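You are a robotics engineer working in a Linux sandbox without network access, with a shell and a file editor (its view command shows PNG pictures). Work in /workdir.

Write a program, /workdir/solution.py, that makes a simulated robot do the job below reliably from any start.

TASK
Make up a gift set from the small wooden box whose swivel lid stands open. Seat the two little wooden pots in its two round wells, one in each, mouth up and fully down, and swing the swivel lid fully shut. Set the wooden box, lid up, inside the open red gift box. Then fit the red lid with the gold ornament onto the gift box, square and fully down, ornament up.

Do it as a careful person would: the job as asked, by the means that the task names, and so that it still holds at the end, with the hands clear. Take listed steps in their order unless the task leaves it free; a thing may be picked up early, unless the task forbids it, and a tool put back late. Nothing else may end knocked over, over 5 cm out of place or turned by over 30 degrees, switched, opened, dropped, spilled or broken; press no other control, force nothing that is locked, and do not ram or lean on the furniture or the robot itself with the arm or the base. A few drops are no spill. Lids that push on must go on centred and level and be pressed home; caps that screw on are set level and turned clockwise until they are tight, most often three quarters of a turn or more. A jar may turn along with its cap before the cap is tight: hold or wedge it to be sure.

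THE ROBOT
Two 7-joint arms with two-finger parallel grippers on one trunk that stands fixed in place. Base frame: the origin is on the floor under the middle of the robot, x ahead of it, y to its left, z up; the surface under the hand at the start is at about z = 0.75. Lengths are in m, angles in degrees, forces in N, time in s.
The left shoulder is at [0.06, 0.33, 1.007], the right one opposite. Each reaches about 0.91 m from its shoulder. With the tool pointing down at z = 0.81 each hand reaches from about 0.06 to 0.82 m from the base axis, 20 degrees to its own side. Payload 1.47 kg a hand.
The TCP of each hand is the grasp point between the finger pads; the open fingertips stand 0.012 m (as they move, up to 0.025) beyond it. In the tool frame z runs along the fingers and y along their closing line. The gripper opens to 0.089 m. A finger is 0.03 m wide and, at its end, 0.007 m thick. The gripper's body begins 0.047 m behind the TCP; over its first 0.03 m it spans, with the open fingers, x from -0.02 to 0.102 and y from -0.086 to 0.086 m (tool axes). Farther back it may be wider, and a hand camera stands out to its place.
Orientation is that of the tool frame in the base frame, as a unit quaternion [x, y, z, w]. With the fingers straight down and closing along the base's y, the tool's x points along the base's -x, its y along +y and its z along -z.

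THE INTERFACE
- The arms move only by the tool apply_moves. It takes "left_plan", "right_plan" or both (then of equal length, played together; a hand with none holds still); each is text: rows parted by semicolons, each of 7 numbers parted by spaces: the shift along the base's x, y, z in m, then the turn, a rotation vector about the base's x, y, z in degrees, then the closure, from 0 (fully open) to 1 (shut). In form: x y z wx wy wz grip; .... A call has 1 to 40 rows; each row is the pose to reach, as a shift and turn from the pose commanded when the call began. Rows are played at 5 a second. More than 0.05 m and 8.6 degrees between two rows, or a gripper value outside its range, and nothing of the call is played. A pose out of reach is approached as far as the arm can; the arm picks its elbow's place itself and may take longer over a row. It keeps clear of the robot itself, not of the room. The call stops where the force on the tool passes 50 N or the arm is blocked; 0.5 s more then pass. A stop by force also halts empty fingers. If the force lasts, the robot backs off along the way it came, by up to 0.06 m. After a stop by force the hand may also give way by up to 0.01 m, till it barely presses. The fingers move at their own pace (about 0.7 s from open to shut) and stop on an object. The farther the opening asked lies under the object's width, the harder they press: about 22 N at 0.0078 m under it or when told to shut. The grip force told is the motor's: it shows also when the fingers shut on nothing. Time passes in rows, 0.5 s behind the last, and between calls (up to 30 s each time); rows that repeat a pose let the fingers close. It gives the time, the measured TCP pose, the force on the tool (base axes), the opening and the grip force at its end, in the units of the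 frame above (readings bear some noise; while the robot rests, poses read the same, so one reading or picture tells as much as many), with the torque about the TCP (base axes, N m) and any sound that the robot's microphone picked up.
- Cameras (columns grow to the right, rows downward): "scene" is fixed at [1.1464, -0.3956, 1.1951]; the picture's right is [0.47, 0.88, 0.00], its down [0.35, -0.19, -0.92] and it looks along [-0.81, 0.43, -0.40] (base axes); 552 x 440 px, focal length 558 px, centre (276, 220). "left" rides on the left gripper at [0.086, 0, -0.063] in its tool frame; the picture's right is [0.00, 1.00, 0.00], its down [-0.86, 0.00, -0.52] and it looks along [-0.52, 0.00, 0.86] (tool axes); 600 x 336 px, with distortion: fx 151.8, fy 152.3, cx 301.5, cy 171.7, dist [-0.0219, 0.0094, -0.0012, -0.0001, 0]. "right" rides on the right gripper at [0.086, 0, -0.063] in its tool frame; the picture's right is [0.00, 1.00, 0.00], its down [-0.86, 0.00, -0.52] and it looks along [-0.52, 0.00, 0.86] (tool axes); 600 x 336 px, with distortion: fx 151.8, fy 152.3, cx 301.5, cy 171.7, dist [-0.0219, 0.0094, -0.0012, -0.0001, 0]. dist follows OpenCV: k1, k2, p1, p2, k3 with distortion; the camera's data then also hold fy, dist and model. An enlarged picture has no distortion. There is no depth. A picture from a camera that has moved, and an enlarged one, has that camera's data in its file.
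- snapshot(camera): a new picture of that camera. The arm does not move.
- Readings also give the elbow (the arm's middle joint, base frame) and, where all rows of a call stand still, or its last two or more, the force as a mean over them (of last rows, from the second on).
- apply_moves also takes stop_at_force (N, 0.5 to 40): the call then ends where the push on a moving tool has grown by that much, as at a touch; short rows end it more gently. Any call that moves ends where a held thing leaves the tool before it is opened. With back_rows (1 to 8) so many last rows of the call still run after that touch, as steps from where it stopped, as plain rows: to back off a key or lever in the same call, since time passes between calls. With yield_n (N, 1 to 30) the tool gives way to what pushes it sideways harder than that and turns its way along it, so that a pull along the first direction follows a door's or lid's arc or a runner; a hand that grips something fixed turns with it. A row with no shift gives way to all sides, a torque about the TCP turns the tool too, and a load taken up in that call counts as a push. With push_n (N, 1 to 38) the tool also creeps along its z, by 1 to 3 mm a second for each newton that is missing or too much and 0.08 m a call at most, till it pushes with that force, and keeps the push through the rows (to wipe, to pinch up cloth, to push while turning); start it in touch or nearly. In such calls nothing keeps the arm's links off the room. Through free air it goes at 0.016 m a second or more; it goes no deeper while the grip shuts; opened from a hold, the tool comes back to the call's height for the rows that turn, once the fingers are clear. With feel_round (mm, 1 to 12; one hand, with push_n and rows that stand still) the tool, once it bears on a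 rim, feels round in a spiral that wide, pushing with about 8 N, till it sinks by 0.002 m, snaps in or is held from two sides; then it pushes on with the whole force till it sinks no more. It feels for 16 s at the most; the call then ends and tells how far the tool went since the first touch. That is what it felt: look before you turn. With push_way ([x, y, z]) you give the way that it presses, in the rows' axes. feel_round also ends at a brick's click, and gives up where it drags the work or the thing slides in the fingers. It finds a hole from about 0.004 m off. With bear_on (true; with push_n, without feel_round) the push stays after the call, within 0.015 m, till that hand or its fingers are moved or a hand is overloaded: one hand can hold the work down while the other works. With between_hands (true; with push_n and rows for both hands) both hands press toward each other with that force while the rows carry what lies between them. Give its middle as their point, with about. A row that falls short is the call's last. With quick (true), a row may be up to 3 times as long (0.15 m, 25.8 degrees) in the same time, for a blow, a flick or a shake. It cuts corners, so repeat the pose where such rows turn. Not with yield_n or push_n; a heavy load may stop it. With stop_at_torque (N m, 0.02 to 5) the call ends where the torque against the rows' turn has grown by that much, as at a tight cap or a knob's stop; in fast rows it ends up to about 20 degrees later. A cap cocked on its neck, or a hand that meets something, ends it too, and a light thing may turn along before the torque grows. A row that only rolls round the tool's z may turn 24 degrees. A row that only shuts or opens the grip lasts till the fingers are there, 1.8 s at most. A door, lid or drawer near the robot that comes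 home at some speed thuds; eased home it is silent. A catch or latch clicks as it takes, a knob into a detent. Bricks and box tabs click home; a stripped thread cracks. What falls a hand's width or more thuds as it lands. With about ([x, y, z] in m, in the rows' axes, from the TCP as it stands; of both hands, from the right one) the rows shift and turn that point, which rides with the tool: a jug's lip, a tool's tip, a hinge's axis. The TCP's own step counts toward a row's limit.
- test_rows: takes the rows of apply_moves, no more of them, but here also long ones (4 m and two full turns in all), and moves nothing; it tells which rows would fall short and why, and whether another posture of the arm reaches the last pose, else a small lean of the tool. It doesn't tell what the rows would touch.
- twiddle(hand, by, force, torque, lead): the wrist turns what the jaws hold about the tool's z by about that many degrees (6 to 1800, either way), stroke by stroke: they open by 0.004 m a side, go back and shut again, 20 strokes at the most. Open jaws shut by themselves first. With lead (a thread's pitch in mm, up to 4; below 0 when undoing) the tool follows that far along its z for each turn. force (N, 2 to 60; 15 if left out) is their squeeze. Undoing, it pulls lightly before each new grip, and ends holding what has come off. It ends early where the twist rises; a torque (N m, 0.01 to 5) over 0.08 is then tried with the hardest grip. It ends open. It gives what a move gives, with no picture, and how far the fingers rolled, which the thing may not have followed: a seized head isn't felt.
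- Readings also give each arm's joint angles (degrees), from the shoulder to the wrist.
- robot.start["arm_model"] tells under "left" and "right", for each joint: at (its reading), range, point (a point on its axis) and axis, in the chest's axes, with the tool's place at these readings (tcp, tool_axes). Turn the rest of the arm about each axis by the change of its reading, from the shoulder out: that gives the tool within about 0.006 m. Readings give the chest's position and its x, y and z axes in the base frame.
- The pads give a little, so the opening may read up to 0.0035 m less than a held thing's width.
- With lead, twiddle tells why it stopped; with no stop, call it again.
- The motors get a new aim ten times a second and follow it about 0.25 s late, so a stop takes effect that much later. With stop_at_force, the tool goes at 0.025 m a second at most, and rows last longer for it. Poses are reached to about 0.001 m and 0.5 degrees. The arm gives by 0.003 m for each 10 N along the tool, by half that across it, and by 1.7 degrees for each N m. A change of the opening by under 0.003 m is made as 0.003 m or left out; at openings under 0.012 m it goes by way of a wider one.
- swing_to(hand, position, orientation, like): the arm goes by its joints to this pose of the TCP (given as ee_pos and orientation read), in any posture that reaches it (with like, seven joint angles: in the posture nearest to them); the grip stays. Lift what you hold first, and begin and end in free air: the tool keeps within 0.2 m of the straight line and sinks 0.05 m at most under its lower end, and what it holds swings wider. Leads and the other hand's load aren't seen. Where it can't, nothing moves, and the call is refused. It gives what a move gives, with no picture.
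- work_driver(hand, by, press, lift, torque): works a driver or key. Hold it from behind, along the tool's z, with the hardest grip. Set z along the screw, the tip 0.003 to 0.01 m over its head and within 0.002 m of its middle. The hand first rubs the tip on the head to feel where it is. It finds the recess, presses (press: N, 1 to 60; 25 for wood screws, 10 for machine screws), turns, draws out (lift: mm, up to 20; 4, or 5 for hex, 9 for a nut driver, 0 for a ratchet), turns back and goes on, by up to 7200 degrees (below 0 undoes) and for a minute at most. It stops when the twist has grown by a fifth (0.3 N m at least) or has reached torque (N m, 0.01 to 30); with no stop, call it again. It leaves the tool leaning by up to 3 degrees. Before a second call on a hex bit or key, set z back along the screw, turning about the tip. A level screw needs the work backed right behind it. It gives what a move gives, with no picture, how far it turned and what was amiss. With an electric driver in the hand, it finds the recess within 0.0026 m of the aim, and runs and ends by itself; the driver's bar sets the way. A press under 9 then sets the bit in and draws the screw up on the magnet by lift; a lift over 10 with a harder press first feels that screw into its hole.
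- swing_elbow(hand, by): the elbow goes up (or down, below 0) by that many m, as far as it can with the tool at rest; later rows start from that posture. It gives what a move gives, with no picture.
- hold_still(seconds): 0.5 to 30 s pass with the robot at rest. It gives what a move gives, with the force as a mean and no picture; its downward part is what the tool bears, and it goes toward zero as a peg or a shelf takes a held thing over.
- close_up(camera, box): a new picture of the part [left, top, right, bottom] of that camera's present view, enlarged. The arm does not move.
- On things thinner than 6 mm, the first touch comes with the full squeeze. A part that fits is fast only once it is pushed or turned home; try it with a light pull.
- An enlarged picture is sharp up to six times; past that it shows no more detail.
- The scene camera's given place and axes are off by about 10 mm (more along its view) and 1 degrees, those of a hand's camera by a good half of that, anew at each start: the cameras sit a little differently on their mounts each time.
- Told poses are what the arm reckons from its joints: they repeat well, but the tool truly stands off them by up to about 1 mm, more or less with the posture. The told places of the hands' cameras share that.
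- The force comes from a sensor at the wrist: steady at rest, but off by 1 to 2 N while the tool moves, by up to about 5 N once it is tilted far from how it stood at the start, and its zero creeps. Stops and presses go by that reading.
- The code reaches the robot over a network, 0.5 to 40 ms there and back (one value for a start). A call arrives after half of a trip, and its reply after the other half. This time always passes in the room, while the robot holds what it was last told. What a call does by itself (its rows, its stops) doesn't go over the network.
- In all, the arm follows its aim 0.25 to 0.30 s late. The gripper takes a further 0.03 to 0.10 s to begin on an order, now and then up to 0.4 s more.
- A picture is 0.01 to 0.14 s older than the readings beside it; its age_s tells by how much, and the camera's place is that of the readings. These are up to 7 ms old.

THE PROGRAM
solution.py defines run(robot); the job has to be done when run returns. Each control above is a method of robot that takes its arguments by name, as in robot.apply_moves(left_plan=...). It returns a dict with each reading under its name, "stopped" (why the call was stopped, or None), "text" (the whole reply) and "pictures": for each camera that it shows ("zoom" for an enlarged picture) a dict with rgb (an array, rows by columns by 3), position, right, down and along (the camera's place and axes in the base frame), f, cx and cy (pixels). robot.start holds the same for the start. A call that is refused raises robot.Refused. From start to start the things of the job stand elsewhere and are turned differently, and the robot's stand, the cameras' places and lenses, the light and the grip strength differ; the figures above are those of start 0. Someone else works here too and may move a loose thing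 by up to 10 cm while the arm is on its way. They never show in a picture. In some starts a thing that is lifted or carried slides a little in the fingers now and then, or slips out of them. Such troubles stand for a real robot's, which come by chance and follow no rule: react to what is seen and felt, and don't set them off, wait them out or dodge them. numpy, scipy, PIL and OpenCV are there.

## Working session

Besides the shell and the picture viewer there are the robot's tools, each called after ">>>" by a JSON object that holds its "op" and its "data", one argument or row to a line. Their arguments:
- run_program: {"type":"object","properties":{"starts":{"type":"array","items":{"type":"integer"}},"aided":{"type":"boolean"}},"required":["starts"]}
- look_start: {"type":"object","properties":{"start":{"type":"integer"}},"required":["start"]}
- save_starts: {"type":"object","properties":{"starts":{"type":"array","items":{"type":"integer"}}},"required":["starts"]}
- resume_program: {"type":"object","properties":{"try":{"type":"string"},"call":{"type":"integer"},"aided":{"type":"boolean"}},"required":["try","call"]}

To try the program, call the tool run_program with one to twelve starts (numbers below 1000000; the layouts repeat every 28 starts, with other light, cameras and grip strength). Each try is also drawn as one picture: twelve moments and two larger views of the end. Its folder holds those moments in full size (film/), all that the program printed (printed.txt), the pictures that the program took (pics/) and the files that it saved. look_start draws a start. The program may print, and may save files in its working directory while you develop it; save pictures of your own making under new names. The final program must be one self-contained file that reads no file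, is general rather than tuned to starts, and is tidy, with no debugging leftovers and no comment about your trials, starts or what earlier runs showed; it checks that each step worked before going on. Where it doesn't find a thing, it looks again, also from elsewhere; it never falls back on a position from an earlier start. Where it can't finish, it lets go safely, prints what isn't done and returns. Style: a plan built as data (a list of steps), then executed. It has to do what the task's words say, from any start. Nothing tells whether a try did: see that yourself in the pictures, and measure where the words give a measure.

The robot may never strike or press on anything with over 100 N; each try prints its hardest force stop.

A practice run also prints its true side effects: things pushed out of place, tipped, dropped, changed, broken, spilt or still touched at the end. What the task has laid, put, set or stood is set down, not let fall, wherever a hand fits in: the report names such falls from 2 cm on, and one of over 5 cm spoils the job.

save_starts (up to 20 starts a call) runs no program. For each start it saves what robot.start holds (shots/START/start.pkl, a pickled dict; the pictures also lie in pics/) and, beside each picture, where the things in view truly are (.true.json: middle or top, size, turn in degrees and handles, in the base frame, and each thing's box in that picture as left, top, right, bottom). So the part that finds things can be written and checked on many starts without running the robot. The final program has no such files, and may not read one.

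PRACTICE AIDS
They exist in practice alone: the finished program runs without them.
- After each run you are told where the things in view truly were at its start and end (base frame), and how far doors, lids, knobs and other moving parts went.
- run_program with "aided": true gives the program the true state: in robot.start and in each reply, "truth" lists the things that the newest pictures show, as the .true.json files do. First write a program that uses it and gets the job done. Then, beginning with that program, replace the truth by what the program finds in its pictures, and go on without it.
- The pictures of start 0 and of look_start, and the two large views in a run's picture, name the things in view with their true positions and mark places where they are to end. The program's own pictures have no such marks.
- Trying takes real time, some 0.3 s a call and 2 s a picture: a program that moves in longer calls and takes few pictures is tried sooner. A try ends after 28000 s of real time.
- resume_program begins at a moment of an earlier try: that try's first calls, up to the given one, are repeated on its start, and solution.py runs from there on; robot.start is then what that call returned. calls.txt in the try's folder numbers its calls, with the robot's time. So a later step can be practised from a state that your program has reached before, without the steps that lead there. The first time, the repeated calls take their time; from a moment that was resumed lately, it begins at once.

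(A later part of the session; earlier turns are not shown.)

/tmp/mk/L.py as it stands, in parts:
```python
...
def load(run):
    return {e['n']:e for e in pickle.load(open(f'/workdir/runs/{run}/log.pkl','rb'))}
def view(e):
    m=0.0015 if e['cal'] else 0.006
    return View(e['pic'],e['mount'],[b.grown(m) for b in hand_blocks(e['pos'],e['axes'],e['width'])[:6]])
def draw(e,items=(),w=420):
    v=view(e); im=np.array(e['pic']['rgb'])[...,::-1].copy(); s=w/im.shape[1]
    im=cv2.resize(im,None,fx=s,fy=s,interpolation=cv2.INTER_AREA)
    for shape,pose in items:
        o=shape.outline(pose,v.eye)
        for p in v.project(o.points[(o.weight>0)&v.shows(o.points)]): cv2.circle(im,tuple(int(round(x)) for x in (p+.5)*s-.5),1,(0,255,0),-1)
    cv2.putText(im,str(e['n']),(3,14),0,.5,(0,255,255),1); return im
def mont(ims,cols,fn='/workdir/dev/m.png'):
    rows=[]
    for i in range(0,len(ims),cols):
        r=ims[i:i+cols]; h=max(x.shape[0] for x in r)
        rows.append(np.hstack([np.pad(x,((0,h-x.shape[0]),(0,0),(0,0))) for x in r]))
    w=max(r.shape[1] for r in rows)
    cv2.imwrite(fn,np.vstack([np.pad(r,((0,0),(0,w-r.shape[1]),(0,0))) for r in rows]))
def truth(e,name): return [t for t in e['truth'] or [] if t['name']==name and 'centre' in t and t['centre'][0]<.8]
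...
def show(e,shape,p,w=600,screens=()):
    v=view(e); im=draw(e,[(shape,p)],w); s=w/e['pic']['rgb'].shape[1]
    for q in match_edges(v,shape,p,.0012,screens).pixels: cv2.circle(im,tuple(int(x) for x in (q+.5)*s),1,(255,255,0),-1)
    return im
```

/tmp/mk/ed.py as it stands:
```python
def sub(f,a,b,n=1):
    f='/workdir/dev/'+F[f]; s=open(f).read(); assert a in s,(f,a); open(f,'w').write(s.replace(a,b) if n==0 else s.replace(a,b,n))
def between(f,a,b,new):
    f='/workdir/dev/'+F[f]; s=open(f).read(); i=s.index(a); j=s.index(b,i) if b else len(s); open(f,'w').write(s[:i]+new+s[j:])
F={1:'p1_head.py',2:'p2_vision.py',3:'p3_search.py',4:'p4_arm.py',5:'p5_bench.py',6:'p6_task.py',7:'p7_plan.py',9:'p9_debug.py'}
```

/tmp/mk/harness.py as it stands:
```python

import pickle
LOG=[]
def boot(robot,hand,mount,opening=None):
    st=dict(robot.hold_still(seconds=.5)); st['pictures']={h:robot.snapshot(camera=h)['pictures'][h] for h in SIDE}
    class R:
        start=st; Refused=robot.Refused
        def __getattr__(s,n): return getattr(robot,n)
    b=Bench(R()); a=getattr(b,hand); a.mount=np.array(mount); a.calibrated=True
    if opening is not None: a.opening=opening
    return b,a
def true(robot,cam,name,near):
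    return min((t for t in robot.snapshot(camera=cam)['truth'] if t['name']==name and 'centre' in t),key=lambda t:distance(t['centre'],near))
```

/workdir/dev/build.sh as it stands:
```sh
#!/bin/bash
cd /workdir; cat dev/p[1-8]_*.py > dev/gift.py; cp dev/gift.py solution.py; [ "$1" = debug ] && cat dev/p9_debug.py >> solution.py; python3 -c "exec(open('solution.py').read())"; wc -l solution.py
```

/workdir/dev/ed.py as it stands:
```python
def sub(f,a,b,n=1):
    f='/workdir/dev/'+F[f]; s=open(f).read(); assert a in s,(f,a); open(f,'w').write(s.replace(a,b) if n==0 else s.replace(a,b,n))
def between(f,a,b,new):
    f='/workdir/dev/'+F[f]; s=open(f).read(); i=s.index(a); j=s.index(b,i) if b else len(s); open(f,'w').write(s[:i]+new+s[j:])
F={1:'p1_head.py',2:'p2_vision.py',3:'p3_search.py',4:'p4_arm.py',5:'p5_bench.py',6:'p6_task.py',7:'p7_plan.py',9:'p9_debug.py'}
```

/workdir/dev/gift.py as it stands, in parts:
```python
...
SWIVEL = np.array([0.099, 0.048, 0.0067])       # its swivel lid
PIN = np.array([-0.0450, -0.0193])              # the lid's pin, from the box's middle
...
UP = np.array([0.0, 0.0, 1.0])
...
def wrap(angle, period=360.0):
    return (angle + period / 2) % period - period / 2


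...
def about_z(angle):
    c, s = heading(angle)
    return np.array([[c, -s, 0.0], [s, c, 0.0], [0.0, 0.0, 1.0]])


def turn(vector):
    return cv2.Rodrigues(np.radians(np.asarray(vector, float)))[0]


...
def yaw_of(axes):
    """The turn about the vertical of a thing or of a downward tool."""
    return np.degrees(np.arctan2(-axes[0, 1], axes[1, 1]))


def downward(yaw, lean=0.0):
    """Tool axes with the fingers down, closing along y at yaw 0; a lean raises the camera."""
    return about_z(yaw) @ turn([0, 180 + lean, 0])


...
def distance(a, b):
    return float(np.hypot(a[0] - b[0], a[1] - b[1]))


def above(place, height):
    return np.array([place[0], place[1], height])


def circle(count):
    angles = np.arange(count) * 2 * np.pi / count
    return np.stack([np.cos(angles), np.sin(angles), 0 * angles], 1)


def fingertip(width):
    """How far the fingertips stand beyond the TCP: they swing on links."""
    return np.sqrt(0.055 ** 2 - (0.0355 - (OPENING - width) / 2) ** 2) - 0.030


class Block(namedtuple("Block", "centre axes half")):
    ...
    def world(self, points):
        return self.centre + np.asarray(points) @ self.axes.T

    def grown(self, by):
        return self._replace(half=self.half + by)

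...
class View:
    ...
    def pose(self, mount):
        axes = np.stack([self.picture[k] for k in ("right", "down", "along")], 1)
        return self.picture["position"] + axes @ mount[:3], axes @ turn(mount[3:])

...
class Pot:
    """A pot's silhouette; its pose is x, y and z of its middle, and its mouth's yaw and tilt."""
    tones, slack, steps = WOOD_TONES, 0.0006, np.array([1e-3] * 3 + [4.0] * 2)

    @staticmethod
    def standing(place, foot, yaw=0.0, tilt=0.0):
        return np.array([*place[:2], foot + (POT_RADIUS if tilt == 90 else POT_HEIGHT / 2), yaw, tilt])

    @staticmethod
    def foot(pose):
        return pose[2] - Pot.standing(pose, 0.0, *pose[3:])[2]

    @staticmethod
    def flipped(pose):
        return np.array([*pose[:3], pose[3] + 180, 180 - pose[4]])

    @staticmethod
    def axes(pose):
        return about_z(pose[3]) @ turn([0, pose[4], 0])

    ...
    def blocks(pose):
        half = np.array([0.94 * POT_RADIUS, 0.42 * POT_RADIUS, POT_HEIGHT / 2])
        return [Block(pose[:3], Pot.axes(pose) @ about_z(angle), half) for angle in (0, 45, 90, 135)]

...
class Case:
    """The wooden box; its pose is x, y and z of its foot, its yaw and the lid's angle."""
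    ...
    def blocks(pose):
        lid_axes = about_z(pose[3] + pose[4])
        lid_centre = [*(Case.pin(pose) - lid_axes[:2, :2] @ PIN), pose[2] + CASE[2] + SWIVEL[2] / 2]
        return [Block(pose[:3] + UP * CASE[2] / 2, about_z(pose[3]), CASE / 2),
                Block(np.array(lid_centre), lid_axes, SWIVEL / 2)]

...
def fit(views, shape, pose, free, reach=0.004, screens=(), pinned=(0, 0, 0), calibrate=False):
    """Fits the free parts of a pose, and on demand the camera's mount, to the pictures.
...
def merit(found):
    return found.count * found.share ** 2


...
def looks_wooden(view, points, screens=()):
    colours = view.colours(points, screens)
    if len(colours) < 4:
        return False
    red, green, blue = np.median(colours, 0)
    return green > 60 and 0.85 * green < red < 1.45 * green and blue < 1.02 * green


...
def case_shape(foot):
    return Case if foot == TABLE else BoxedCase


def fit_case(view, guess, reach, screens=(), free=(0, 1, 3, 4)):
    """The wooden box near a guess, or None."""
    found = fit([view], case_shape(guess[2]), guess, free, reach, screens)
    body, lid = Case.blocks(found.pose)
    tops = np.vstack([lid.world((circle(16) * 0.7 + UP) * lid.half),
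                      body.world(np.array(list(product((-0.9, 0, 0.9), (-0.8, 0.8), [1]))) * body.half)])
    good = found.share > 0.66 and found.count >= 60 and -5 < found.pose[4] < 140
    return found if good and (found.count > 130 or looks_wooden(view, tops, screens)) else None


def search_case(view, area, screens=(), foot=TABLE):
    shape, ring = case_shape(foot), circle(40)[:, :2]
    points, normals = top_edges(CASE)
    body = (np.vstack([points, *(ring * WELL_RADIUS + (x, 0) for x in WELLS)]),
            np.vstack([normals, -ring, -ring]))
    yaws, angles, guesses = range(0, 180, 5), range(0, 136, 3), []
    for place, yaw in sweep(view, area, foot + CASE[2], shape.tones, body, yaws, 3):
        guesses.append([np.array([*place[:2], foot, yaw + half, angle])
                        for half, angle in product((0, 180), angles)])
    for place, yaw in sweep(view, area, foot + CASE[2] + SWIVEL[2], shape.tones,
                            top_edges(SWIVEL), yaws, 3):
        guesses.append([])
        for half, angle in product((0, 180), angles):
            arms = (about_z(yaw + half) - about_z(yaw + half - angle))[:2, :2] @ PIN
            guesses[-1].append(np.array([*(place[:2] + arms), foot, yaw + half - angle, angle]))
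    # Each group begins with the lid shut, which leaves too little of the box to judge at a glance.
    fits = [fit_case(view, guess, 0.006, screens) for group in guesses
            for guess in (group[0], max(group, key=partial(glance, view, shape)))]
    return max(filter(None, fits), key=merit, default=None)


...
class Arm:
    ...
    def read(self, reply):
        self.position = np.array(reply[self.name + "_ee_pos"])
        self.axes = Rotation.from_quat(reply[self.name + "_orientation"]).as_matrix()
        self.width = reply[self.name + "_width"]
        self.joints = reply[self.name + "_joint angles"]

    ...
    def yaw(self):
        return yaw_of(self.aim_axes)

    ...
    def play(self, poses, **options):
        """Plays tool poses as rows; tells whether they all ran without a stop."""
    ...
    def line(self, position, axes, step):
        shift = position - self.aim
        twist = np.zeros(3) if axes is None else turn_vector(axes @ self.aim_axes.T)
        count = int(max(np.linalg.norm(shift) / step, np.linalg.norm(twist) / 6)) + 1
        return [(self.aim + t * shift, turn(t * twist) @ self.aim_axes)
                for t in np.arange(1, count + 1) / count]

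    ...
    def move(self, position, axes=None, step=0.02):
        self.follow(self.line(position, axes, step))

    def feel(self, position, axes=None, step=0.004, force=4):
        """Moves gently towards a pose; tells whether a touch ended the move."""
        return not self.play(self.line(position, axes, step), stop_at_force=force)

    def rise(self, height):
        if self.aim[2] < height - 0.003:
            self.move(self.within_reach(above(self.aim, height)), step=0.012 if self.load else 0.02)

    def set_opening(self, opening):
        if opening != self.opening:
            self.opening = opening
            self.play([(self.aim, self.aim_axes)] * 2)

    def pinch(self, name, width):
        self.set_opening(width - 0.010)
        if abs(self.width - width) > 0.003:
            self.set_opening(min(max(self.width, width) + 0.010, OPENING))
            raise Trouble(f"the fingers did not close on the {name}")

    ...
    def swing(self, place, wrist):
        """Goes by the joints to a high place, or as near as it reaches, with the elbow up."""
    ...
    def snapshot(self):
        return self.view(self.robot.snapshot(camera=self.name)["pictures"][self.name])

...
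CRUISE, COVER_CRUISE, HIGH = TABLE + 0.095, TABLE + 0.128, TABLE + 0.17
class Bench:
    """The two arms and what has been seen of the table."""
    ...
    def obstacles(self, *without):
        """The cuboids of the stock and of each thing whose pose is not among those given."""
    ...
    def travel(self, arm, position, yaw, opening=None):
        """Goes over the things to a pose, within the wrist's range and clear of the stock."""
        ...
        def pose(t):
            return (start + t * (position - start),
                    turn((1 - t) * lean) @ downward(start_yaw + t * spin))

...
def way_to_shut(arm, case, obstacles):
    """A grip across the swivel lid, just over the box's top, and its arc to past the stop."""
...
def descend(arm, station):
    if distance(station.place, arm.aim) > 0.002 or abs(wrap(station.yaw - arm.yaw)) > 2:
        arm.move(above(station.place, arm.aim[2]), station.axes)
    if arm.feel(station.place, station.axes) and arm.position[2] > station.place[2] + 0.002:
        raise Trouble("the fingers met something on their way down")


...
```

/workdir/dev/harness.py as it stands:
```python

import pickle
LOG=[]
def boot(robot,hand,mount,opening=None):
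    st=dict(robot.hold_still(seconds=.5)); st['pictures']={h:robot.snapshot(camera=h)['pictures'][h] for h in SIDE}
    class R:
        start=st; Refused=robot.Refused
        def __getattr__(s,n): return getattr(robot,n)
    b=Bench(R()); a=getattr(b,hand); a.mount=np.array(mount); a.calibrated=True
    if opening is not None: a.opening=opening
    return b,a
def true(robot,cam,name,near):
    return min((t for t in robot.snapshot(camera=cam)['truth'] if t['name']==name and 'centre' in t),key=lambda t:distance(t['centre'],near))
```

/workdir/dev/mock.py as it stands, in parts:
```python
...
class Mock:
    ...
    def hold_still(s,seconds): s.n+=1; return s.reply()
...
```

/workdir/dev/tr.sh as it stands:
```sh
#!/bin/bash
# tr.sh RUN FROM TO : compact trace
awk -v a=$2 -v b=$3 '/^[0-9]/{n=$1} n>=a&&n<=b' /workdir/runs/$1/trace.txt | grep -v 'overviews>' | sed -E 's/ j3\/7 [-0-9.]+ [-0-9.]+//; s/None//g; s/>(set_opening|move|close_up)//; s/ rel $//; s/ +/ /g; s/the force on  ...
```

>>> {"op": "resume_program", "data": {
  "try": "031_start61",
  "call": 103,
  "aided": true
}}

```text
start 61: the program crashed; ended at 189 s after 15 calls; force stops 0; side effects: none; picture: runs/032_start61/film.png
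truly, at the start (base frame, m): wooden pot middle [0.53, -0.279, 0.758], turned 114.0 degrees; pin end well top [0.677, -0.206, 0.752], turned -74.0 degrees; wooden pot middle [0.619, -0.366, 0.758], turned -7.0 degrees; free end well top [0.689, -0.25, 0.752], turned -74.0 degrees; swivel lid middle [0.669, -0.145, 0.78], turned to 120.0 degrees (shut 0.0, open 135.0); filled wooden box middle [0.683, -0.228, 0.763], turned -74.0 degrees; red gift box top [0.62, 0.03, 0.753], turned 90.0 degrees; red gift box lid middle [0.666, 0.224, 0.777], turned -178.0 degrees; wrapped parcel middle [0.816, -0.288, 0.868], turned 93.0 degrees; wrapped parcel middle [0.815, -0.288, 0.834], turned 93.0 degrees; wrapped parcel middle [0.813, -0.288, 0.801], turned 92.0 degrees; wrapped parcel middle [0.809, -0.184, 0.834], turned 92.0 degrees; wrapped parcel middle [0.811, -0.288, 0.767], turned 93.0 degrees; wrapped parcel middle [0.809, -0.183, 0.801], turned 91.0 degrees; wrapped parcel middle [0.87, -0.284, 0.834], turned 92.0 degrees; wrapped parcel middle [0.807, -0.184, 0.767], turned 92.0 degrees
truly, at the end (base frame, m): pin end well top [0.601, -0.213, 0.752], turned -47.0 degrees; free end well top [0.632, -0.247, 0.752], turned -47.0 degrees; swivel lid middle [0.616, -0.23, 0.78], turned to -0.0 degrees (shut 0.0, open 135.0); filled wooden box middle [0.616, -0.23, 0.763], turned -47.0 degrees; red gift box top [0.62, 0.03, 0.753], turned 90.0 degrees; red gift box lid middle [0.666, 0.224, 0.777], turned -178.0 degrees; wrapped parcel middle [0.809, -0.184, 0.834], turned 92.0 degrees; wrapped parcel middle [0.809, -0.183, 0.801], turned 91.0 degrees; wrapped parcel middle [0.815, -0.288, 0.834], turned 93.0 degrees; wrapped parcel middle [0.807, -0.184, 0.767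], turned 92.0 degrees; wrapped parcel middle [0.813, -0.288, 0.801], turned 92.0 degrees; wrapped parcel middle [0.816, -0.288, 0.868], turned 93.0 degrees; wrapped parcel middle [0.811, -0.288, 0.767], turned 93.0 degrees; wrapped parcel middle [0.806, -0.081, 0.834], turned 92.0 degrees; wrapped parcel middle [0.805, -0.08, 0.801], turned 92.0 degrees; wrapped parcel middle [0.804, -0.079, 0.767], turned 93.0 degrees
truly, parts that move: swivel lid turns from 0 (shut) to 135 (open) degrees: 120 at the start, -0 to 120.3 on the way, -0 at the end; swivel lid turns from 0 (shut) to 135 (open) degrees: 120 at the start, 120 to 120 on the way, 120 at the end; swivel lid turns from 0 (shut) to 135 (open) degrees: 0 at the start, 0 to 0 on the way, 0 at the end
[ 0.6503 -0.2318  0.8081] [-0.7, 0.8, 1.1] [('swivel lid', [0.664, -0.232, 0.78], None, None, 0.1), ('wooden box', [0.664, -0.232, 0.763], -48.0, 0, None)]
6 [ 0.633  -0.2314  0.8078] [1.5, 0.6, 6.5] [('swivel lid', [0.652, -0.231, 0.78], None, None, -0.0), ('wooden box', [0.652, -0.231, 0.763], -47.0, 0, None)]
10 [ 0.6145 -0.2316  0.8078] [3.0, 0.2, 10.2] [('swivel lid', [0.639, -0.231, 0.78], None, None, -0.0), ('wooden box', [0.639, -0.231, 0.763], -47.0, 0, None)]
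16 [ 0.5961 -0.2311  0.8073] [3.6, 0.8, 15.7] [('swivel lid', [0.622, -0.229, 0.78], None, None, -0.0), ('wooden box', [0.622, -0.229, 0.763], -47.0, 0, None)]
Traceback (most recent call last):
  File "solution.py", line 1806, in run
    a.rise(CRUISE)
    ~~~~~~^^^^^^^^
  File "solution.py", line 775, in rise
    self.move(self.within_reach(above(self.aim, height)), step=0.012 if self.load else 0.02)
    ~~~~~~~~~^^^^^^^^^^^^^^^^^^^^^^^^^^^^^^^^^^^^^^^^^^^^^^^^^^^^^^^^^^^^^^^^^^^^^^^^^^^^^^^
  File "solution.py", line 767, in move
    self.follow(self.line(position, axes, step))
    ~~~~~~~~~~~^^^^^^^^^^^^^^^^^^^^^^^^^^^^^^^^^
  File "solution.py", line 763, in follow
    if not self.play(poses):
           ~~~~~~~~~^^^^^^^
  File "solution.py", line 745, in play
    raise Trouble(f"the {self.name} hand fell short of its aim")
<run_path>.Trouble: the right hand fell short of its aim
```

```bash
cd /workdir && cat dev/gift.py dev/harness.py > solution.py && cat >> solution.py <<'E'
def run(robot):
    h='right'
    b,a=boot(robot,h,[0]*6,0.0); b.back=.78
    def T(p):
        return [(t['name'][-10:],t['centre'],t.get('yaw'),t.get('tilt'),t.get('now')) for t in robot.snapshot(camera=h)['truth'] if 'centre' in t and distance(t['centre'],p)<.05 and t['name'] in ('filled wooden box','swivel lid','wooden pot')]
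    a.rise(HIGH)
    for top,w,roll in (([.619,-.366,.767],.025,25),([.530,-.279,.767],.025,15),(None,.035,25)):
        if top is None: top=np.array(true(robot,'scene','swivel lid',(.63,-.2))['centre'])+UP*.003
        top=np.array(top); A=turn([0,-roll,0])@downward(-90); far=np.sign(A[0,1])
        P=top-A@(0,far*w/2,fingertip(w))
        a.swing(above(P,HIGH),90); b.travel(a,above(P,CRUISE),-90,w); a.move(a.aim,A)
        print(T(top)); a.feel(P-UP*.008,step=.003,force=3); print(np.round(a.position-P,4),a.joints)
        for N in (3,6):
            a.play([(a.aim,a.aim_axes)]*2+a.line(a.aim+(-.025,0,0),None,.005),push_n=N,push_way=[0,0,-1]); top[0]-=.025; r=robot.hold_still(seconds=.5); print(N,np.round(a.position-P,4),r[h+'_force'],r[h+'_width'],T(top))
        a.rise(HIGH)
E
```

```text
(no output)
```

>>> {"op": "resume_program", "data": {
  "try": "031_start61",
  "call": 63,
  "aided": true
}}

```text
start 61: the program ran to its end; ended at 160 s after 41 calls; force stops 0; side effects: none; picture: runs/033_start61/film.png
truly, at the start (base frame, m): wooden pot middle [0.53, -0.279, 0.758], turned 114.0 degrees; pin end well top [0.677, -0.206, 0.752], turned -74.0 degrees; wooden pot middle [0.619, -0.366, 0.758], turned -7.0 degrees; free end well top [0.689, -0.25, 0.752], turned -74.0 degrees; swivel lid middle [0.669, -0.145, 0.78], turned to 120.0 degrees (shut 0.0, open 135.0); filled wooden box middle [0.683, -0.228, 0.763], turned -74.0 degrees; red gift box top [0.62, 0.03, 0.753], turned 90.0 degrees; red gift box lid middle [0.666, 0.224, 0.777], turned -178.0 degrees; wrapped parcel middle [0.816, -0.288, 0.868], turned 93.0 degrees; wrapped parcel middle [0.815, -0.288, 0.834], turned 93.0 degrees; wrapped parcel middle [0.813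, -0.288, 0.801], turned 92.0 degrees; wrapped parcel middle [0.809, -0.184, 0.834], turned 92.0 degrees; wrapped parcel middle [0.811, -0.288, 0.767], turned 93.0 degrees; wrapped parcel middle [0.809, -0.183, 0.801], turned 91.0 degrees; wrapped parcel middle [0.87, -0.284, 0.834], turned 92.0 degrees; wrapped parcel middle [0.807, -0.184, 0.767], turned 92.0 degrees
truly, at the end (base frame, m): wooden pot middle [0.651, -0.213, 0.761], turned 134.0 degrees; pin end well top [0.653, -0.214, 0.752], turned -36.0 degrees; wooden pot middle [0.62, -0.366, 0.758], turned -9.0 degrees; free end well top [0.69, -0.241, 0.752], turned -36.0 degrees; swivel lid middle [0.609, -0.17, 0.78], turned to 121.0 degrees (shut 0.0, open 135.0); filled wooden box middle [0.671, -0.227, 0.763], turned -36.0 degrees; red gift box top [0.62, 0.03, 0.753], turned 90.0 degrees; red gift box lid middle [0.666, 0.224, 0.777], turned -178.0 degrees; red gift box middle [0.62, 0.03, 0.77], turned 90.0 degrees; wrapped parcel middle [0.809, -0.184, 0.834], turned 92.0 degrees; wrapped parcel middle [0.806, -0.081, 0.834], turned 92.0 degrees; wrapped parcel middle [0.809, -0.183, 0.801], turned 91.0 degrees; wrapped parcel middle [0.805, -0.08, 0.801], turned 92.0 degrees; wrapped parcel middle [0.816, -0.288, 0.868], turned 93.0 degrees; wrapped parcel middle [0.807, -0.184, 0.767], turned 92.0 degrees; wrapped parcel middle [0.815, -0.288, 0.834], turned 93.0 degrees
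truly, parts that move: swivel lid turns from 0 (shut) to 135 (open) degrees: 120 at the start, 115.7 to 122 on the way, 121 at the end; swivel lid turns from 0 (shut) to 135 (open) degrees: 120 at the start, 120 to 120 on the way, 120 at the end; swivel lid turns from 0 (shut) to 135 (open) degrees: 0 at the start, 0 to 0 on the way, 0 at the end
[('wooden pot', [0.619, -0.366, 0.758], -7.0, 0, None)]
[-0.0001  0.0001 -0.001 ] [-10.4, 22.2, 5.9, 134.6, -1.5, -1.5, -94.0]
3 [-0.0256  0.     -0.0019] [-0.2, 0.3, 0.4] 0.0248 [('wooden pot', [0.62, -0.366, 0.758], -9.0, 0, None)]
6 [-0.0498 -0.0005 -0.0111] [0.5, -0.1, 2.5] 0.0257 []
[]
[-0.0004  0.     -0.0085] [-12.9, 12.7, 16.3, 143.9, -24.1, 10.0, -64.2]
3 [-0.0255 -0.0008 -0.0115] [0.5, 0.2, 2.0] 0.0251 []
6 [-0.0502 -0.0007 -0.0165] [0.8, 0.1, 2.6] 0.0257 []
[('swivel lid', [0.61, -0.163, 0.78], None, None, 120.0)]
[-0.0006 -0.0005 -0.007 ] [31.7, 23.0, -15.5, 130.2, -26.4, 4.2, -45.3]
3 [-0.0252 -0.0002 -0.0122] [-0.4, 0.2, 0.4] 0.0347 [('swivel lid', [0.602, -0.166, 0.77], None, None, 122.0)]
6 [-0.0498  0.0001 -0.022 ] [0.8, 0.9, 2.2] 0.0357 [('swivel lid', [0.609, -0.17, 0.78], None, None, 121.0)]
```

```bash
cd /workdir && tail -4 runs/032_start61/calls.txt | cut -c1-400; dev/tr.sh 031_start58 100 112 | sed -E 's/(seat_pot|pack_case|pick_case|pick_pot|make_room|reach_for|approach|fit_cover)>//g' | grep -v 'wooden pot'; echo; dev/tr.sh 031_start58 148 175 | sed -E 's/(seat_pot|pack_case|pick_case|pick_pot|make_room|reach_for|approach|fit_cover)>//g' | grep -v 'wooden pot'
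```

```text
115 187.0 s apply_moves
116 188.1 s hold_still
117 188.1 s snapshot
118 189.1 s apply_moves
100 166.6 draw_out [0.596, -0.2066, 0.8001] yaw 179.9 w 0.0
101 167.8 draw_out>rise [0.5946, -0.207, 0.8429] yaw 179.9 w 0.0
 T swivel lid (0.554, -0.213, 0.78) 50.6
 T filled wooden box (0.596, -0.208, 0.763) 48.0 0 
110 183.7 survey_wooden_things>swing [0.62, 0.0302, 0.92] yaw 7.7 w 0.089
111 close_up survey_wooden_things
112 194.8 survey_wooden_things>inspect_case>travel [0.5961, -0.2058, 0.8447] yaw -131.1 w 0.0614

148 close_up look_at_case
 T swivel lid (0.591, -0.207, 0.78) 11.1
 T filled wooden box (0.6, -0.21, 0.763) 44.0 0 
 fit Case [ 0.5369 -0.149 0.75 ] [45.7 1.8] 0.07 9.0 d [-0.8 -0.1 0. ] 
149 snapshot look_at_case>snapshot
150 254.8 take_arm>park>rise [0.5368, -0.1491, 0.9194] yaw 45.5 w 0.0621
151 257.3 take_arm>park>swing [0.3293, 0.5202, 1.0202] yaw 94.8 w 0.0624
158 269.9 survey_wooden_things>swing [0.6191, 0.0317, 0.9202] yaw 8.0 w 0.089
159 close_up survey_wooden_things
160 281.1 survey_wooden_things>inspect_case>travel [0.5891, -0.2041, 0.8452] yaw -124.8 w 0.0621
161 close_up survey_wooden_things>inspect_case>look_at_case
 fit Case [ 0.5892 -0.2066 0.75 ] [56.1 -0.8] 0.91 115.0 d [ 0.1 -2. 0. ] 
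162 282.1 travel [0.5898, -0.2063, 0.845] yaw -124.1 w 0.0621
163 close_up look_at_case
 fit Case [ 0.5891 -0.2065 0.75 ] [56.1 -0.8] 0.91 116.0 d [-0.1 0.1 0. ] 
164 285.6 descend>feel [0.5894, -0.2065, 0.7964] yaw -124.1 w 0.0621 stopped in row 15 (right hand): FORCE
 T swivel lid (0.59, -0.207, 0.78) 11.1
 T filled wooden box (0.6, -0.209, 0.763) 44.0 0 
173 301.1 survey_wooden_things>swing [0.6207, 0.03, 0.9204] yaw 7.8 w 0.089
174 close_up survey_wooden_things
175 311.8 survey_wooden_things>inspect_case>travel [0.5884, -0.2032, 0.8446] yaw -124.3 w 0.0621
```

```bash
cd /workdir/dev && cat > t12.py <<'E'
from L import *
E=load('031_start58'); ims=[]
tp=np.array([.600,-.209,.75,44.5,11.1])
for n in (149,155,161,163):
    if n not in E: continue
    e=E[n]; v=view(e)
    for g in (tp,np.array([.5892,-.2066,.75,56.1,0])):
        f=fit([v],Case,g,(0,1,3,4),.004); print(n,f.pose,f.share,f.count,merit(f))
    if n==161: ims+= [draw(e,[],450),show(e,Case,f.pose,450)]
mont(ims,2)
E
python3 t12.py
```

```text
149 [ 0.6001 -0.2108  0.75   43.7315 10.7945] 1.0 80.5 80.5
149 [ 0.5903 -0.2078  0.75   55.9051 -0.9647] 0.5066666666666667 38.0 9.755022222222225
155 [ 0.5998 -0.2085  0.75   43.7806 11.4935] 0.9819004524886877 108.5 104.60794209782763
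155 [ 0.592  -0.2052  0.75   54.4105  1.9265] 0.8367346938775511 82.0 57.41024573094545
161 [ 0.599  -0.2095  0.75   44.1878 11.188 ] 0.9849056603773585 130.5 126.59011035955857
161 [ 0.5892 -0.2066  0.75   56.098  -0.8277] 0.9133858267716536 116.0 96.77574555149111
163 [ 0.5989 -0.2094  0.75   44.1583 11.2008] 1.0 132.5 132.5
163 [ 0.5891 -0.2065  0.75   56.1133 -0.8521] 0.9126984126984127 115.0 95.79711514235323
```

View /workdir/dev/m.png

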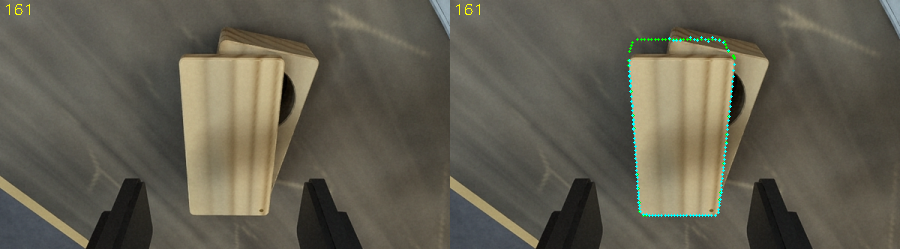

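```bash
cd /workdir && python3 - <<'E'
import sys; sys.path.insert(0,'dev')
from ed import *
sub(2,'''    @staticmethod
    def well(pose, index):''','''    @staticmethod
    def under_lid(place, foot, yaw, angle):
        """The pose in which the lid, open by that angle, has this place and yaw."""
        arms = (about_z(yaw) - about_z(yaw - angle))[:2, :2] @ PIN
        return np.array([*(place[:2] + arms), foot, yaw - angle, angle])

    @staticmethod
    def well(pose, index):''')
between(3,'def fit_case','def search_case','''def fit_case(view, guess, reach, screens=(), free=(0, 1, 3, 4)):
    """The wooden box near a guess, or None."""
    shape = case_shape(guess[2])
    found = fit([view], shape, guess, free, reach, screens)
    if found.share > 0.55 and found.pose[4] < 5:
        # The lid alone looks much like the shut box, which may yet peep out at either end.
        lid = Case.blocks(found.pose)[1]
        guesses = [Case.under_lid(lid.centre, guess[2], yaw_of(lid.axes) + half, angle)
                   for half, angle in product((0, 180), (6, 12, 20))]
        ajar = max((fit([view], shape, other, free, 0.005, screens) for other in guesses), key=merit)
        if ajar.pose[4] > 3 and ajar.share > 0.9 and merit(ajar) > 1.1 * merit(found):
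            found = ajar
    body, lid = Case.blocks(found.pose)
    ledges = np.array(list(product((-0.9, 0, 0.9), (-0.8, 0.8), [1])))
    tops = np.vstack([lid.world((circle(16) * 0.7 + UP) * lid.half), body.world(ledges * body.half)])
    good = found.share > 0.66 and found.count >= 60 and -5 < found.pose[4] < 140
    return found if good and (found.count > 130 or looks_wooden(view, tops, screens)) else None


''')
between(3,"        guesses.append([])\n","    # Each group begins","""        guesses.append([Case.under_lid(place, foot, yaw + half, angle)
                        for half, angle in product((0, 180), angles)])
""")
E
dev/build.sh; cd dev; cat > t13.py <<'E'
from L import *
import glob
from multiprocessing import Pool
def one(r):
  r=r.split('/')[3]; E=load(r); s=''
  for n,e in E.items():
    if e['case'] is None or e['case'][4]>20 or e['st'][-1]!='close_up' or not ({'pack_case','shut_case','inspect_case'}&set(e['st'])) or not e['cal']: continue
    b=Bench.__new__(Bench); b.__dict__.update({k:e[k] for k in('gift','cover','case','front','back','pots')}); v=view(e)
    if e['held']: continue
    f=fit_case(v,b.case,.007,[k.grown(.002) for k in b.obstacles(b.case)[1:]])
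    t=[x['now'] for x in truth(e,'swivel lid') if distance(x['centre'],b.case)<.03]
    s+=' -' if not f else '.' if t and abs(f.pose[4]-t[0])<1.5 else ' %s%.1f/%s(%.2f) '%('B'*int(b.case[2]>.751),f.pose[4],t,f.share)
  return r[1:3]+r[9:]+s
print(*Pool().map(one,sorted(glob.glob('/workdir/runs/02[58]*/log.pkl')+glob.glob('/workdir/runs/03[01]*/log.pkl'))),sep=' | ')
E
python3 t13.py
```

```text
1797 solution.py
2514.... | 2516 | 2522.... | 2523.... | 2524.... | 2525.... | 2527.... | 2528.... | 2529.... | 2530.... | 2531.... | 2532.... | 2816.... | 2829..... | 2833.... | 2834.... | 2835....... | 2836.... | 2837. -1.6/[0.0](0.99) .. | 2838.... | 2839 1.0/[4.5](0.98) ... | 2840.... | 2841 -3.6/[0.0](0.76) ... | 2842.... | 3051... | 3052... | 3053 -0.6/[77.5](0.86)  -0.8/[77.5](0.86)  -.. | 3054..... | 3055... | 3056... | 3057... | 3058... | 3059... | 3060... | 3061 | 3062... | 3158. -. -........... | 3161. -.. | 3162. -..
```

```bash
cd /workdir && S='s/(seat_pot|pack_case|pick_case|pick_pot|make_room|reach_for|approach|fit_cover)>//g'; dev/tr.sh 030_start53 90 104 | sed -E "$S" | grep -v 'wooden pot'; echo; n=$(grep -m1 'shut_case>pinch' runs/028_start39/trace.txt | cut -d' ' -f1); dev/tr.sh 028_start39 $((n-3)) $((n+12)) | sed -E "$S" | grep -v 'wooden pot'
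```

```text
90 146.3 press_into_well [0.5298, -0.1749, 0.8167] yaw -48.3 w 0.0
91 149.7 press_into_well>feel [0.5304, -0.1753, 0.7945] yaw -48.3 w 0.0 stopped in row 15 (right hand): FORCE
92 150.9 press_into_well>rise [0.5303, -0.1752, 0.8447] yaw -48.3 w 0.0
93 152.2 press_into_well [0.5297, -0.1751, 0.8449] yaw -48.3 w 0.0621
94 close_up press_into_well
 fit Case [ 0.545 -0.1922 0.75 ] [131.4 120.3] 0.96 192.0 d [ 0.2 -0. 0. ] 
95 154.7 shut_case>travel [0.5963, -0.2524, 0.8455] yaw -108.7 w 0.0621
96 close_up shut_case>look_at_case
 fit Case [ 0.5452 -0.1925 0.75 ] [131.1 120. ] 0.95 261.0 d [ 0.1 -0.4 0. ] 
97 157.7 shut_case>descend>feel [0.5961, -0.2532, 0.7997] yaw -109.0 w 0.0621
98 158.8 shut_case>pinch [0.5964, -0.2535, 0.8009] yaw -109.0 w 0.0479
99 164.0 shut_case [0.5538, -0.1961, 0.8005] yaw 126.3 w 0.0479
100 165.6 shut_case [0.5536, -0.196, 0.8005] yaw 126.3 w 0.0621
101 166.7 shut_case>rise [0.5523, -0.1963, 0.8427] yaw 126.3 w 0.0621
102 168.1 shut_case [0.5523, -0.1963, 0.8426] yaw 126.3 w 0.0887
103 close_up shut_case>look_at_case
 T swivel lid (0.548, -0.189, 0.78) 77.5
 T filled wooden box (0.605, -0.168, 0.763) 49.0 0 
 fit Case [ 0.5483 -0.1896 0.75 ] [127.2 -0.6] 0.86 102.0 d [3.1 3. 0. ] 
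104 173.5 travel [0.5492, -0.1907, 0.8447] yaw -66.5 w 0.0621

63 close_up shut_case>look_at_case
 fit Case [ 0.651 -0.1258 0.75 ] [ 89.7 120.1] 1.00 273.0 d [ 0.2 -0. 0. ] 
64 94.7 shut_case>descend [0.6494, -0.2056, 0.845] yaw -150.1 w 0.062
65 97.6 shut_case>descend>feel [0.6493, -0.2048, 0.8005] yaw -150.0 w 0.062
66 98.8 shut_case>pinch [0.6492, -0.2049, 0.8002] yaw -150.0 w 0.0479
67 104.0 shut_case [0.6552, -0.1354, 0.8002] yaw 84.6 w 0.0479
68 105.5 shut_case [0.655, -0.1355, 0.8002] yaw 84.7 w 0.062
69 106.7 shut_case>rise [0.6534, -0.1344, 0.8412] yaw 84.7 w 0.062
70 107.8 shut_case [0.6534, -0.1344, 0.8414] yaw 84.7 w 0.0888
71 close_up shut_case>look_at_case
 T swivel lid (0.656, -0.128, 0.78) 4.5
 T filled wooden box (0.66, -0.127, 0.763) 80.0 0 
 fit Case [ 0.6567 -0.1257 0.75 ] [84. 1.] 0.98 125.0 d [5.7 0.1 0. ] 
72 108.6 travel>rise [0.6543, -0.1347, 0.8452] yaw 84.7 w 0.0888
73 114.0 travel [0.6566, -0.1264, 0.8453] yaw -103.0 w 0.062
74 114.7 travel [0.6568, -0.125, 0.8451] yaw -96.2 w 0.062
75 close_up look_at_case
 fit Case [ 0.6561 -0.1266 0.75 ] [84.1 0.9] 0.88 109.0 d [-0.6 -0.9 0. ] 
76 118.5 descend>feel [0.6564, -0.1269, 0.7817] yaw -95.8 w 0.062
77 120.5 pick_up>pinch [0.6567, -0.1264, 0.7821] yaw -95.8 w 0.0479 heard: thud
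78 122.2 pick_up [0.656, -0.1264, 0.8453] yaw -95.8 w 0.0479
```

```bash
cd /workdir/dev && cat > t14.py <<'E'
from L import *
import glob,re,sys
for r in sorted(sum((glob.glob(f'/workdir/runs/{p}*/log.pkl') for p in sys.argv[1:]),[])):
  r=r.split('/')[3]; E=load(r); S=[e for e in E.values() if e['st'][0]=='shut_case' and e['st'][-1]=='close_up']
  L=open(f'/workdir/runs/{r}/trace.txt').read().split('\n')
  for a,b in zip(S,S[1:]):
    if 'approach' in b['st'] or 'make_room' in b['st']: continue
    g=lambda e,n,k:[x[k] for x in truth(e,n) if distance(x['centre'],e['case'])<.12][0]
    z=[re.search(r', ([0-9.]+)\]',l)[1] for l in L if l[:1].isdigit() and a['n']<int(l.split()[0])<b['n']-1][-5:-1]
    print(r[1:3]+r[9:],'turn',wrap(g(b,'filled wooden box','yaw')-g(a,'filled wooden box','yaw')),'lid',g(b,'swivel lid','now'),*[round(float(x)*1e4-8000) for x in z],end=' | ')
E
python3 t14.py 025 028 030 031
```

```text
2514 turn -6.0 lid 0.0 8 9 11 11 | 2522 turn -5.0 lid 0.0 9 11 11 11 | 2523 turn -5.0 lid 0.1 7 10 12 12 | 2524 turn -4.0 lid 0.0 3 4 7 7 | 2525 turn -5.0 lid -0.0 5 5 1 1 | 2527 turn -4.0 lid 0.1 11 13 15 16 | 2528 turn -4.0 lid -0.0 5 7 4 4 | 2529 turn -5.0 lid 0.0 8 9 10 10 | 2530 turn -5.0 lid 0.0 6 8 11 11 | 2531 turn -4.0 lid 0.0 7 8 8 -27 | 2532 turn -5.0 lid 0.0 7 7 9 8 | 2816 turn -4.0 lid -0.0 7 9 9 -10 | 2829 turn -5.0 lid 0.0 10 14 15 15 | 2833 turn -5.0 lid -0.0 9 7 7 7 | 2834 turn -5.0 lid 0.0 7 8 8 8 | 2835 turn -4.0 lid 0.0 3 4 3 3 | 2835 turn -5.0 lid 0.1 8 10 9 9 | 2836 turn -4.0 lid 0.0 7 8 7 7 | 2837 turn -4.0 lid 0.0 4 6 7 7 | 2838 turn -5.0 lid -0.0 8 10 6 7 | 2839 turn -10.0 lid 4.5 5 2 2 2 | 2840 turn -5.0 lid 0.0 8 11 13 13 | 2841 turn -4.0 lid 0.0 11 8 7 8 | 2842 turn -5.0 lid 0.0 9 9 11 12 | 3051 turn -5.0 lid 0.1 7 10 5 5 | 3052 turn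 -4.0 lid -0.0 6 7 8 8 | 3053 turn -82.0 lid 77.5 -3 9 5 5 | 3053 turn -5.0 lid 0.0 10 11 14 14 | 3054 turn -5.0 lid 0.0 3 4 8 8 | 3055 turn -5.0 lid 0.0 6 8 9 9 | 3056 turn -4.0 lid 0.0 6 5 5 6 | 3057 turn -5.0 lid 0.0 8 7 7 6 | 3058 turn -5.0 lid 0.0 7 9 9 10 | 3059 turn -5.0 lid 0.0 2 5 6 7 | 3060 turn -5.0 lid 0.0 0 1 4 4 | 3062 turn -5.0 lid 0.0 13 9 7 6 | 3158 turn -5.0 lid 0.1 1 1 6 6 | 3158 turn -4.0 lid 0.0 9 12 11 11 | 3158 turn -4.0 lid 0.0 0 1 4 -24 | 3161 turn -5.0 lid 0.0 3 5 6 7 | 3162 turn -6.0 lid -0.0 9 11 8 9 | 
```

```bash
cd /workdir && cat dev/gift.py dev/harness.py > solution.py && cat >> solution.py <<'E'
def run(robot):
    h='right'
    b,a=boot(robot,h,[0]*6,.062); b.back=.78; case=np.array([.5452,-.1925,.75,131.1,120.])
    def T(s):
        r=robot.hold_still(seconds=.5)
        print(s,r[h+'_ee_pos'][2],r[h+'_force'],r[h+'_wrist_torque'],[(t['centre'][2],t.get('yaw'),t.get('tilt'),t.get('now')) for t in robot.snapshot(camera=h)['truth'] if 'centre' in t and distance(t['centre'],case)<.12 and t['name'] in ('filled wooden box','swivel lid')])
    T('air'); way=way_to_shut(a,case,b.obstacles()); descend(a,way[0]); T('down'); a.pinch('x',SWIVEL[1]); T('pinch')
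    P=[(s.place,s.axes) for s in way[:1]*3+way]
    for i in range(0,len(P),4):
        a.play([(above(p,a.aim[2]),x) for p,x in P[i:i+4]],push_n=5); T(i)
    a.set_opening(.062); a.rise(CRUISE); T('air')
E
```

```text
(no output)
```

>>> {"op": "resume_program", "data": {
  "try": "030_start53",
  "call": 96,
  "aided": true
}}

```text
start 53: the program ran to its end; ended at 181 s after 33 calls; force stops 0; side effects: none; picture: runs/034_start53/film.png
truly, at the start (base frame, m): wooden pot middle [0.582, -0.393, 0.758], turned -149.0 degrees; pin end well top [0.56, -0.21, 0.752], turned 131.0 degrees; wooden pot middle [0.516, -0.302, 0.758], turned -43.0 degrees; free end well top [0.53, -0.176, 0.752], turned 131.0 degrees; swivel lid middle [0.593, -0.263, 0.78], turned to 120.0 degrees (shut 0.0, open 135.0); filled wooden box middle [0.545, -0.193, 0.763], turned 131.0 degrees; red gift box top [0.62, -0.02, 0.753], turned 90.0 degrees; red gift box lid middle [0.543, 0.18, 0.777], turned 168.0 degrees; wrapped parcel middle [0.816, -0.337, 0.868], turned 93.0 degrees; red gift box middle [0.62, -0.02, 0.77], turned 90.0 degrees; wrapped parcel middle [0.815, -0.338, 0.834], turned 93.0 degrees; wrapped parcel middle [0.813, -0.338, 0.801], turned 92.0 degrees; wrapped parcel middle [0.811, -0.338, 0.767], turned 93.0 degrees; wrapped parcel middle [0.81, -0.234, 0.834], turned 92.0 degrees; wrapped parcel middle [0.809, -0.233, 0.801], turned 91.0 degrees; wrapped parcel middle [0.871, -0.334, 0.834], turned 92.0 degrees
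truly, at the end (base frame, m): wooden pot middle [0.561, -0.207, 0.761], turned -77.0 degrees; pin end well top [0.561, -0.208, 0.752], turned 125.0 degrees; wooden pot middle [0.535, -0.17, 0.761], turned -129.0 degrees; free end well top [0.535, -0.17, 0.752], turned 125.0 degrees; swivel lid middle [0.547, -0.19, 0.78], turned to 1.3 degrees (shut 0.0, open 135.0); filled wooden box middle [0.548, -0.189, 0.763], turned 125.0 degrees; red gift box top [0.62, -0.02, 0.753], turned 90.0 degrees; red gift box lid middle [0.543, 0.18, 0.777], turned 168.0 degrees; red gift box middle [0.62, -0.02, 0.77], turned 90.0 degrees; wrapped parcel middle [0.81, -0.234, 0.834], turned 92.0 degrees; wrapped parcel middle [0.809, -0.233, 0.801], turned 91.0 degrees; wrapped parcel middle [0.806, -0.131, 0.834], turned 92.0 degrees; wrapped parcel middle [0.806, -0.13, 0.801], turned 92.0 degrees; wrapped parcel middle [0.807, -0.233, 0.767], turned 92.0 degrees; wrapped parcel middle [0.805, -0.129, 0.767], turned 93.0 degrees; wrapped parcel middle [0.815, -0.338, 0.834], turned 93.0 degrees
truly, parts that move: swivel lid turns from 0 (shut) to 135 (open) degrees: 120 at the start, 1.2 to 120.3 on the way, 1.3 at the end
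air 0.845 [-0.1, 0.6, 0.2] [-0.09, 0.0, 0.0] [(0.78, None, None, 120.0), (0.763, 131.0, 0, None)]
down 0.8008 [0.2, 0.5, 0.5] [-0.05, 0.03, 0.0] [(0.78, None, None, 120.0), (0.763, 131.0, 0, None)]
pinch 0.8009 [0.0, 0.5, 0.4] [-0.06, -0.02, 0.0] [(0.779, None, None, 120.1), (0.764, 131.0, 0, None)]
0 0.8007 [-1.8, -0.2, 5.5] [0.03, 0.15, 0.07] [(0.779, None, None, 120.3), (0.764, 131.0, 1, None)]
4 0.8009 [-0.1, 0.3, 4.8] [-0.1, 0.08, 0.01] [(0.779, None, None, 98.1), (0.764, 126.0, 1, None)]
8 0.8012 [0.2, 0.5, 6.6] [-0.07, -0.02, 0.0] [(0.78, None, None, 71.2), (0.764, 127.0, 1, None)]
12 0.8013 [0.3, 1.1, 4.6] [-0.14, -0.03, 0.0] [(0.78, None, None, 46.0), (0.763, 126.0, 0, None)]
16 0.8012 [0.3, 0.7, 6.2] [-0.18, -0.03, 0.01] [(0.78, None, None, 20.9), (0.763, 125.0, 1, None)]
20 0.8015 [0.7, -0.4, 5.1] [-0.09, 0.15, -0.02] [(0.78, None, None, 1.2), (0.763, 125.0, 0, None)]
air 0.8417 [-0.3, 0.8, 0.3] [-0.11, -0.03, 0.0] [(0.78, None, None, 1.3), (0.763, 125.0, 0, None)]
```

```bash
cd /workdir && cat dev/gift.py dev/harness.py > solution.py && cat >> solution.py <<'E'
def run(robot):
    h='right'
    b,a=boot(robot,h,[0]*6,.062); b.back=.78; case=np.array([.5452,-.1925,.75,131.1,120.])
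    def T():
        tr=[t for t in robot.snapshot(camera=h)['truth'] if 'centre' in t and distance(t['centre'],case)<.13]
        c=[t for t in tr if t['name']=='filled wooden box'][0]; l=[t for t in tr if t['name']=='swivel lid'][0]
        return np.array([*c['centre'][:2],.75,c['yaw'],l['now']])
    for dz in (.0030,.0020,.0010,-.0007,-.0015):
        way=[s._replace(place=s.place+UP*dz) for s in way_to_shut(a,case,b.obstacles())]
        b.travel(a,above(way[0].place,CRUISE),way[0].yaw); descend(a,way[0]); z=a.position[2]
        try:
            a.pinch('x',SWIVEL[1]); z2=a.position[2]
            a.play([(s.place,s.axes) for s in way[:1]*3+way],push_n=5); print(dz,z,z2,a.position[2],a.width,case[3:],T()[3:])
            a.play([(s.place,s.axes) for s in way[-1:]*3+way[::-1][:-1]],push_n=5)
        except Trouble as t: print(dz,t)
        a.set_opening(.062); a.rise(CRUISE); case=T()
E
```

```text
(no output)
```

>>> {"op": "resume_program", "data": {
  "try": "030_start53",
  "call": 96,
  "aided": true
}}

```text
start 53: the program ran to its end; ended at 242 s after 51 calls; force stops 0; side effects: none; picture: runs/035_start53/film.png
truly, at the start (base frame, m): wooden pot middle [0.582, -0.393, 0.758], turned -149.0 degrees; pin end well top [0.56, -0.21, 0.752], turned 131.0 degrees; wooden pot middle [0.516, -0.302, 0.758], turned -43.0 degrees; free end well top [0.53, -0.176, 0.752], turned 131.0 degrees; swivel lid middle [0.593, -0.263, 0.78], turned to 120.0 degrees (shut 0.0, open 135.0); filled wooden box middle [0.545, -0.193, 0.763], turned 131.0 degrees; red gift box top [0.62, -0.02, 0.753], turned 90.0 degrees; red gift box lid middle [0.543, 0.18, 0.777], turned 168.0 degrees; wrapped parcel middle [0.816, -0.337, 0.868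], turned 93.0 degrees; red gift box middle [0.62, -0.02, 0.77], turned 90.0 degrees; wrapped parcel middle [0.815, -0.338, 0.834], turned 93.0 degrees; wrapped parcel middle [0.813, -0.338, 0.801], turned 92.0 degrees; wrapped parcel middle [0.811, -0.338, 0.767], turned 93.0 degrees; wrapped parcel middle [0.81, -0.234, 0.834], turned 92.0 degrees; wrapped parcel middle [0.809, -0.233, 0.801], turned 91.0 degrees; wrapped parcel middle [0.871, -0.334, 0.834], turned 92.0 degrees
truly, at the end (base frame, m): wooden pot middle [0.56, -0.216, 0.761], turned -45.0 degrees; pin end well top [0.56, -0.218, 0.752], turned 156.0 degrees; wooden pot middle [0.518, -0.2, 0.761], turned -95.0 degrees; free end well top [0.518, -0.199, 0.752], turned 156.0 degrees; swivel lid middle [0.562, -0.251, 0.78], turned to 59.2 degrees (shut 0.0, open 135.0); filled wooden box middle [0.539, -0.209, 0.763], turned 156.0 degrees; red gift box top [0.62, -0.02, 0.753], turned 90.0 degrees; red gift box lid middle [0.543, 0.18, 0.777], turned 168.0 degrees; wrapped parcel middle [0.81, -0.234, 0.834], turned 92.0 degrees; wrapped parcel middle [0.809, -0.233, 0.801], turned 91.0 degrees; red gift box middle [0.62, -0.02, 0.77], turned 90.0 degrees; wrapped parcel middle [0.806, -0.131, 0.834], turned 92.0 degrees; wrapped parcel middle [0.815, -0.338, 0.834], turned 93.0 degrees; wrapped parcel middle [0.816, -0.337, 0.868], turned 93.0 degrees; wrapped parcel middle [0.811, -0.338, 0.767], turned 93.0 degrees; wrapped parcel middle [0.865, -0.231, 0.834], turned 91.0 degrees
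truly, parts that move: swivel lid turns from 0 (shut) to 135 (open) degrees: 120 at the start, -0 to 121.3 on the way, 59.2 at the end
0.003 0.8031 0.8032 0.8035 0.0479 [131.1 120. ] [120.    6.7]
0.002 0.8023 0.8025 0.8024 0.0479 [123.  121.3] [118.    0.3]
0.001 0.8021 0.8023 0.8022 0.0479 [120.  116.9] [115.  -0.]
-0.0007 0.8004 0.8008 0.8009 0.0479 [119.  110.1] [99. 15.]
-0.0015 0.7993 0.8008 0.8006 0.0479 [161.   61.1] [129.   26.3]
```

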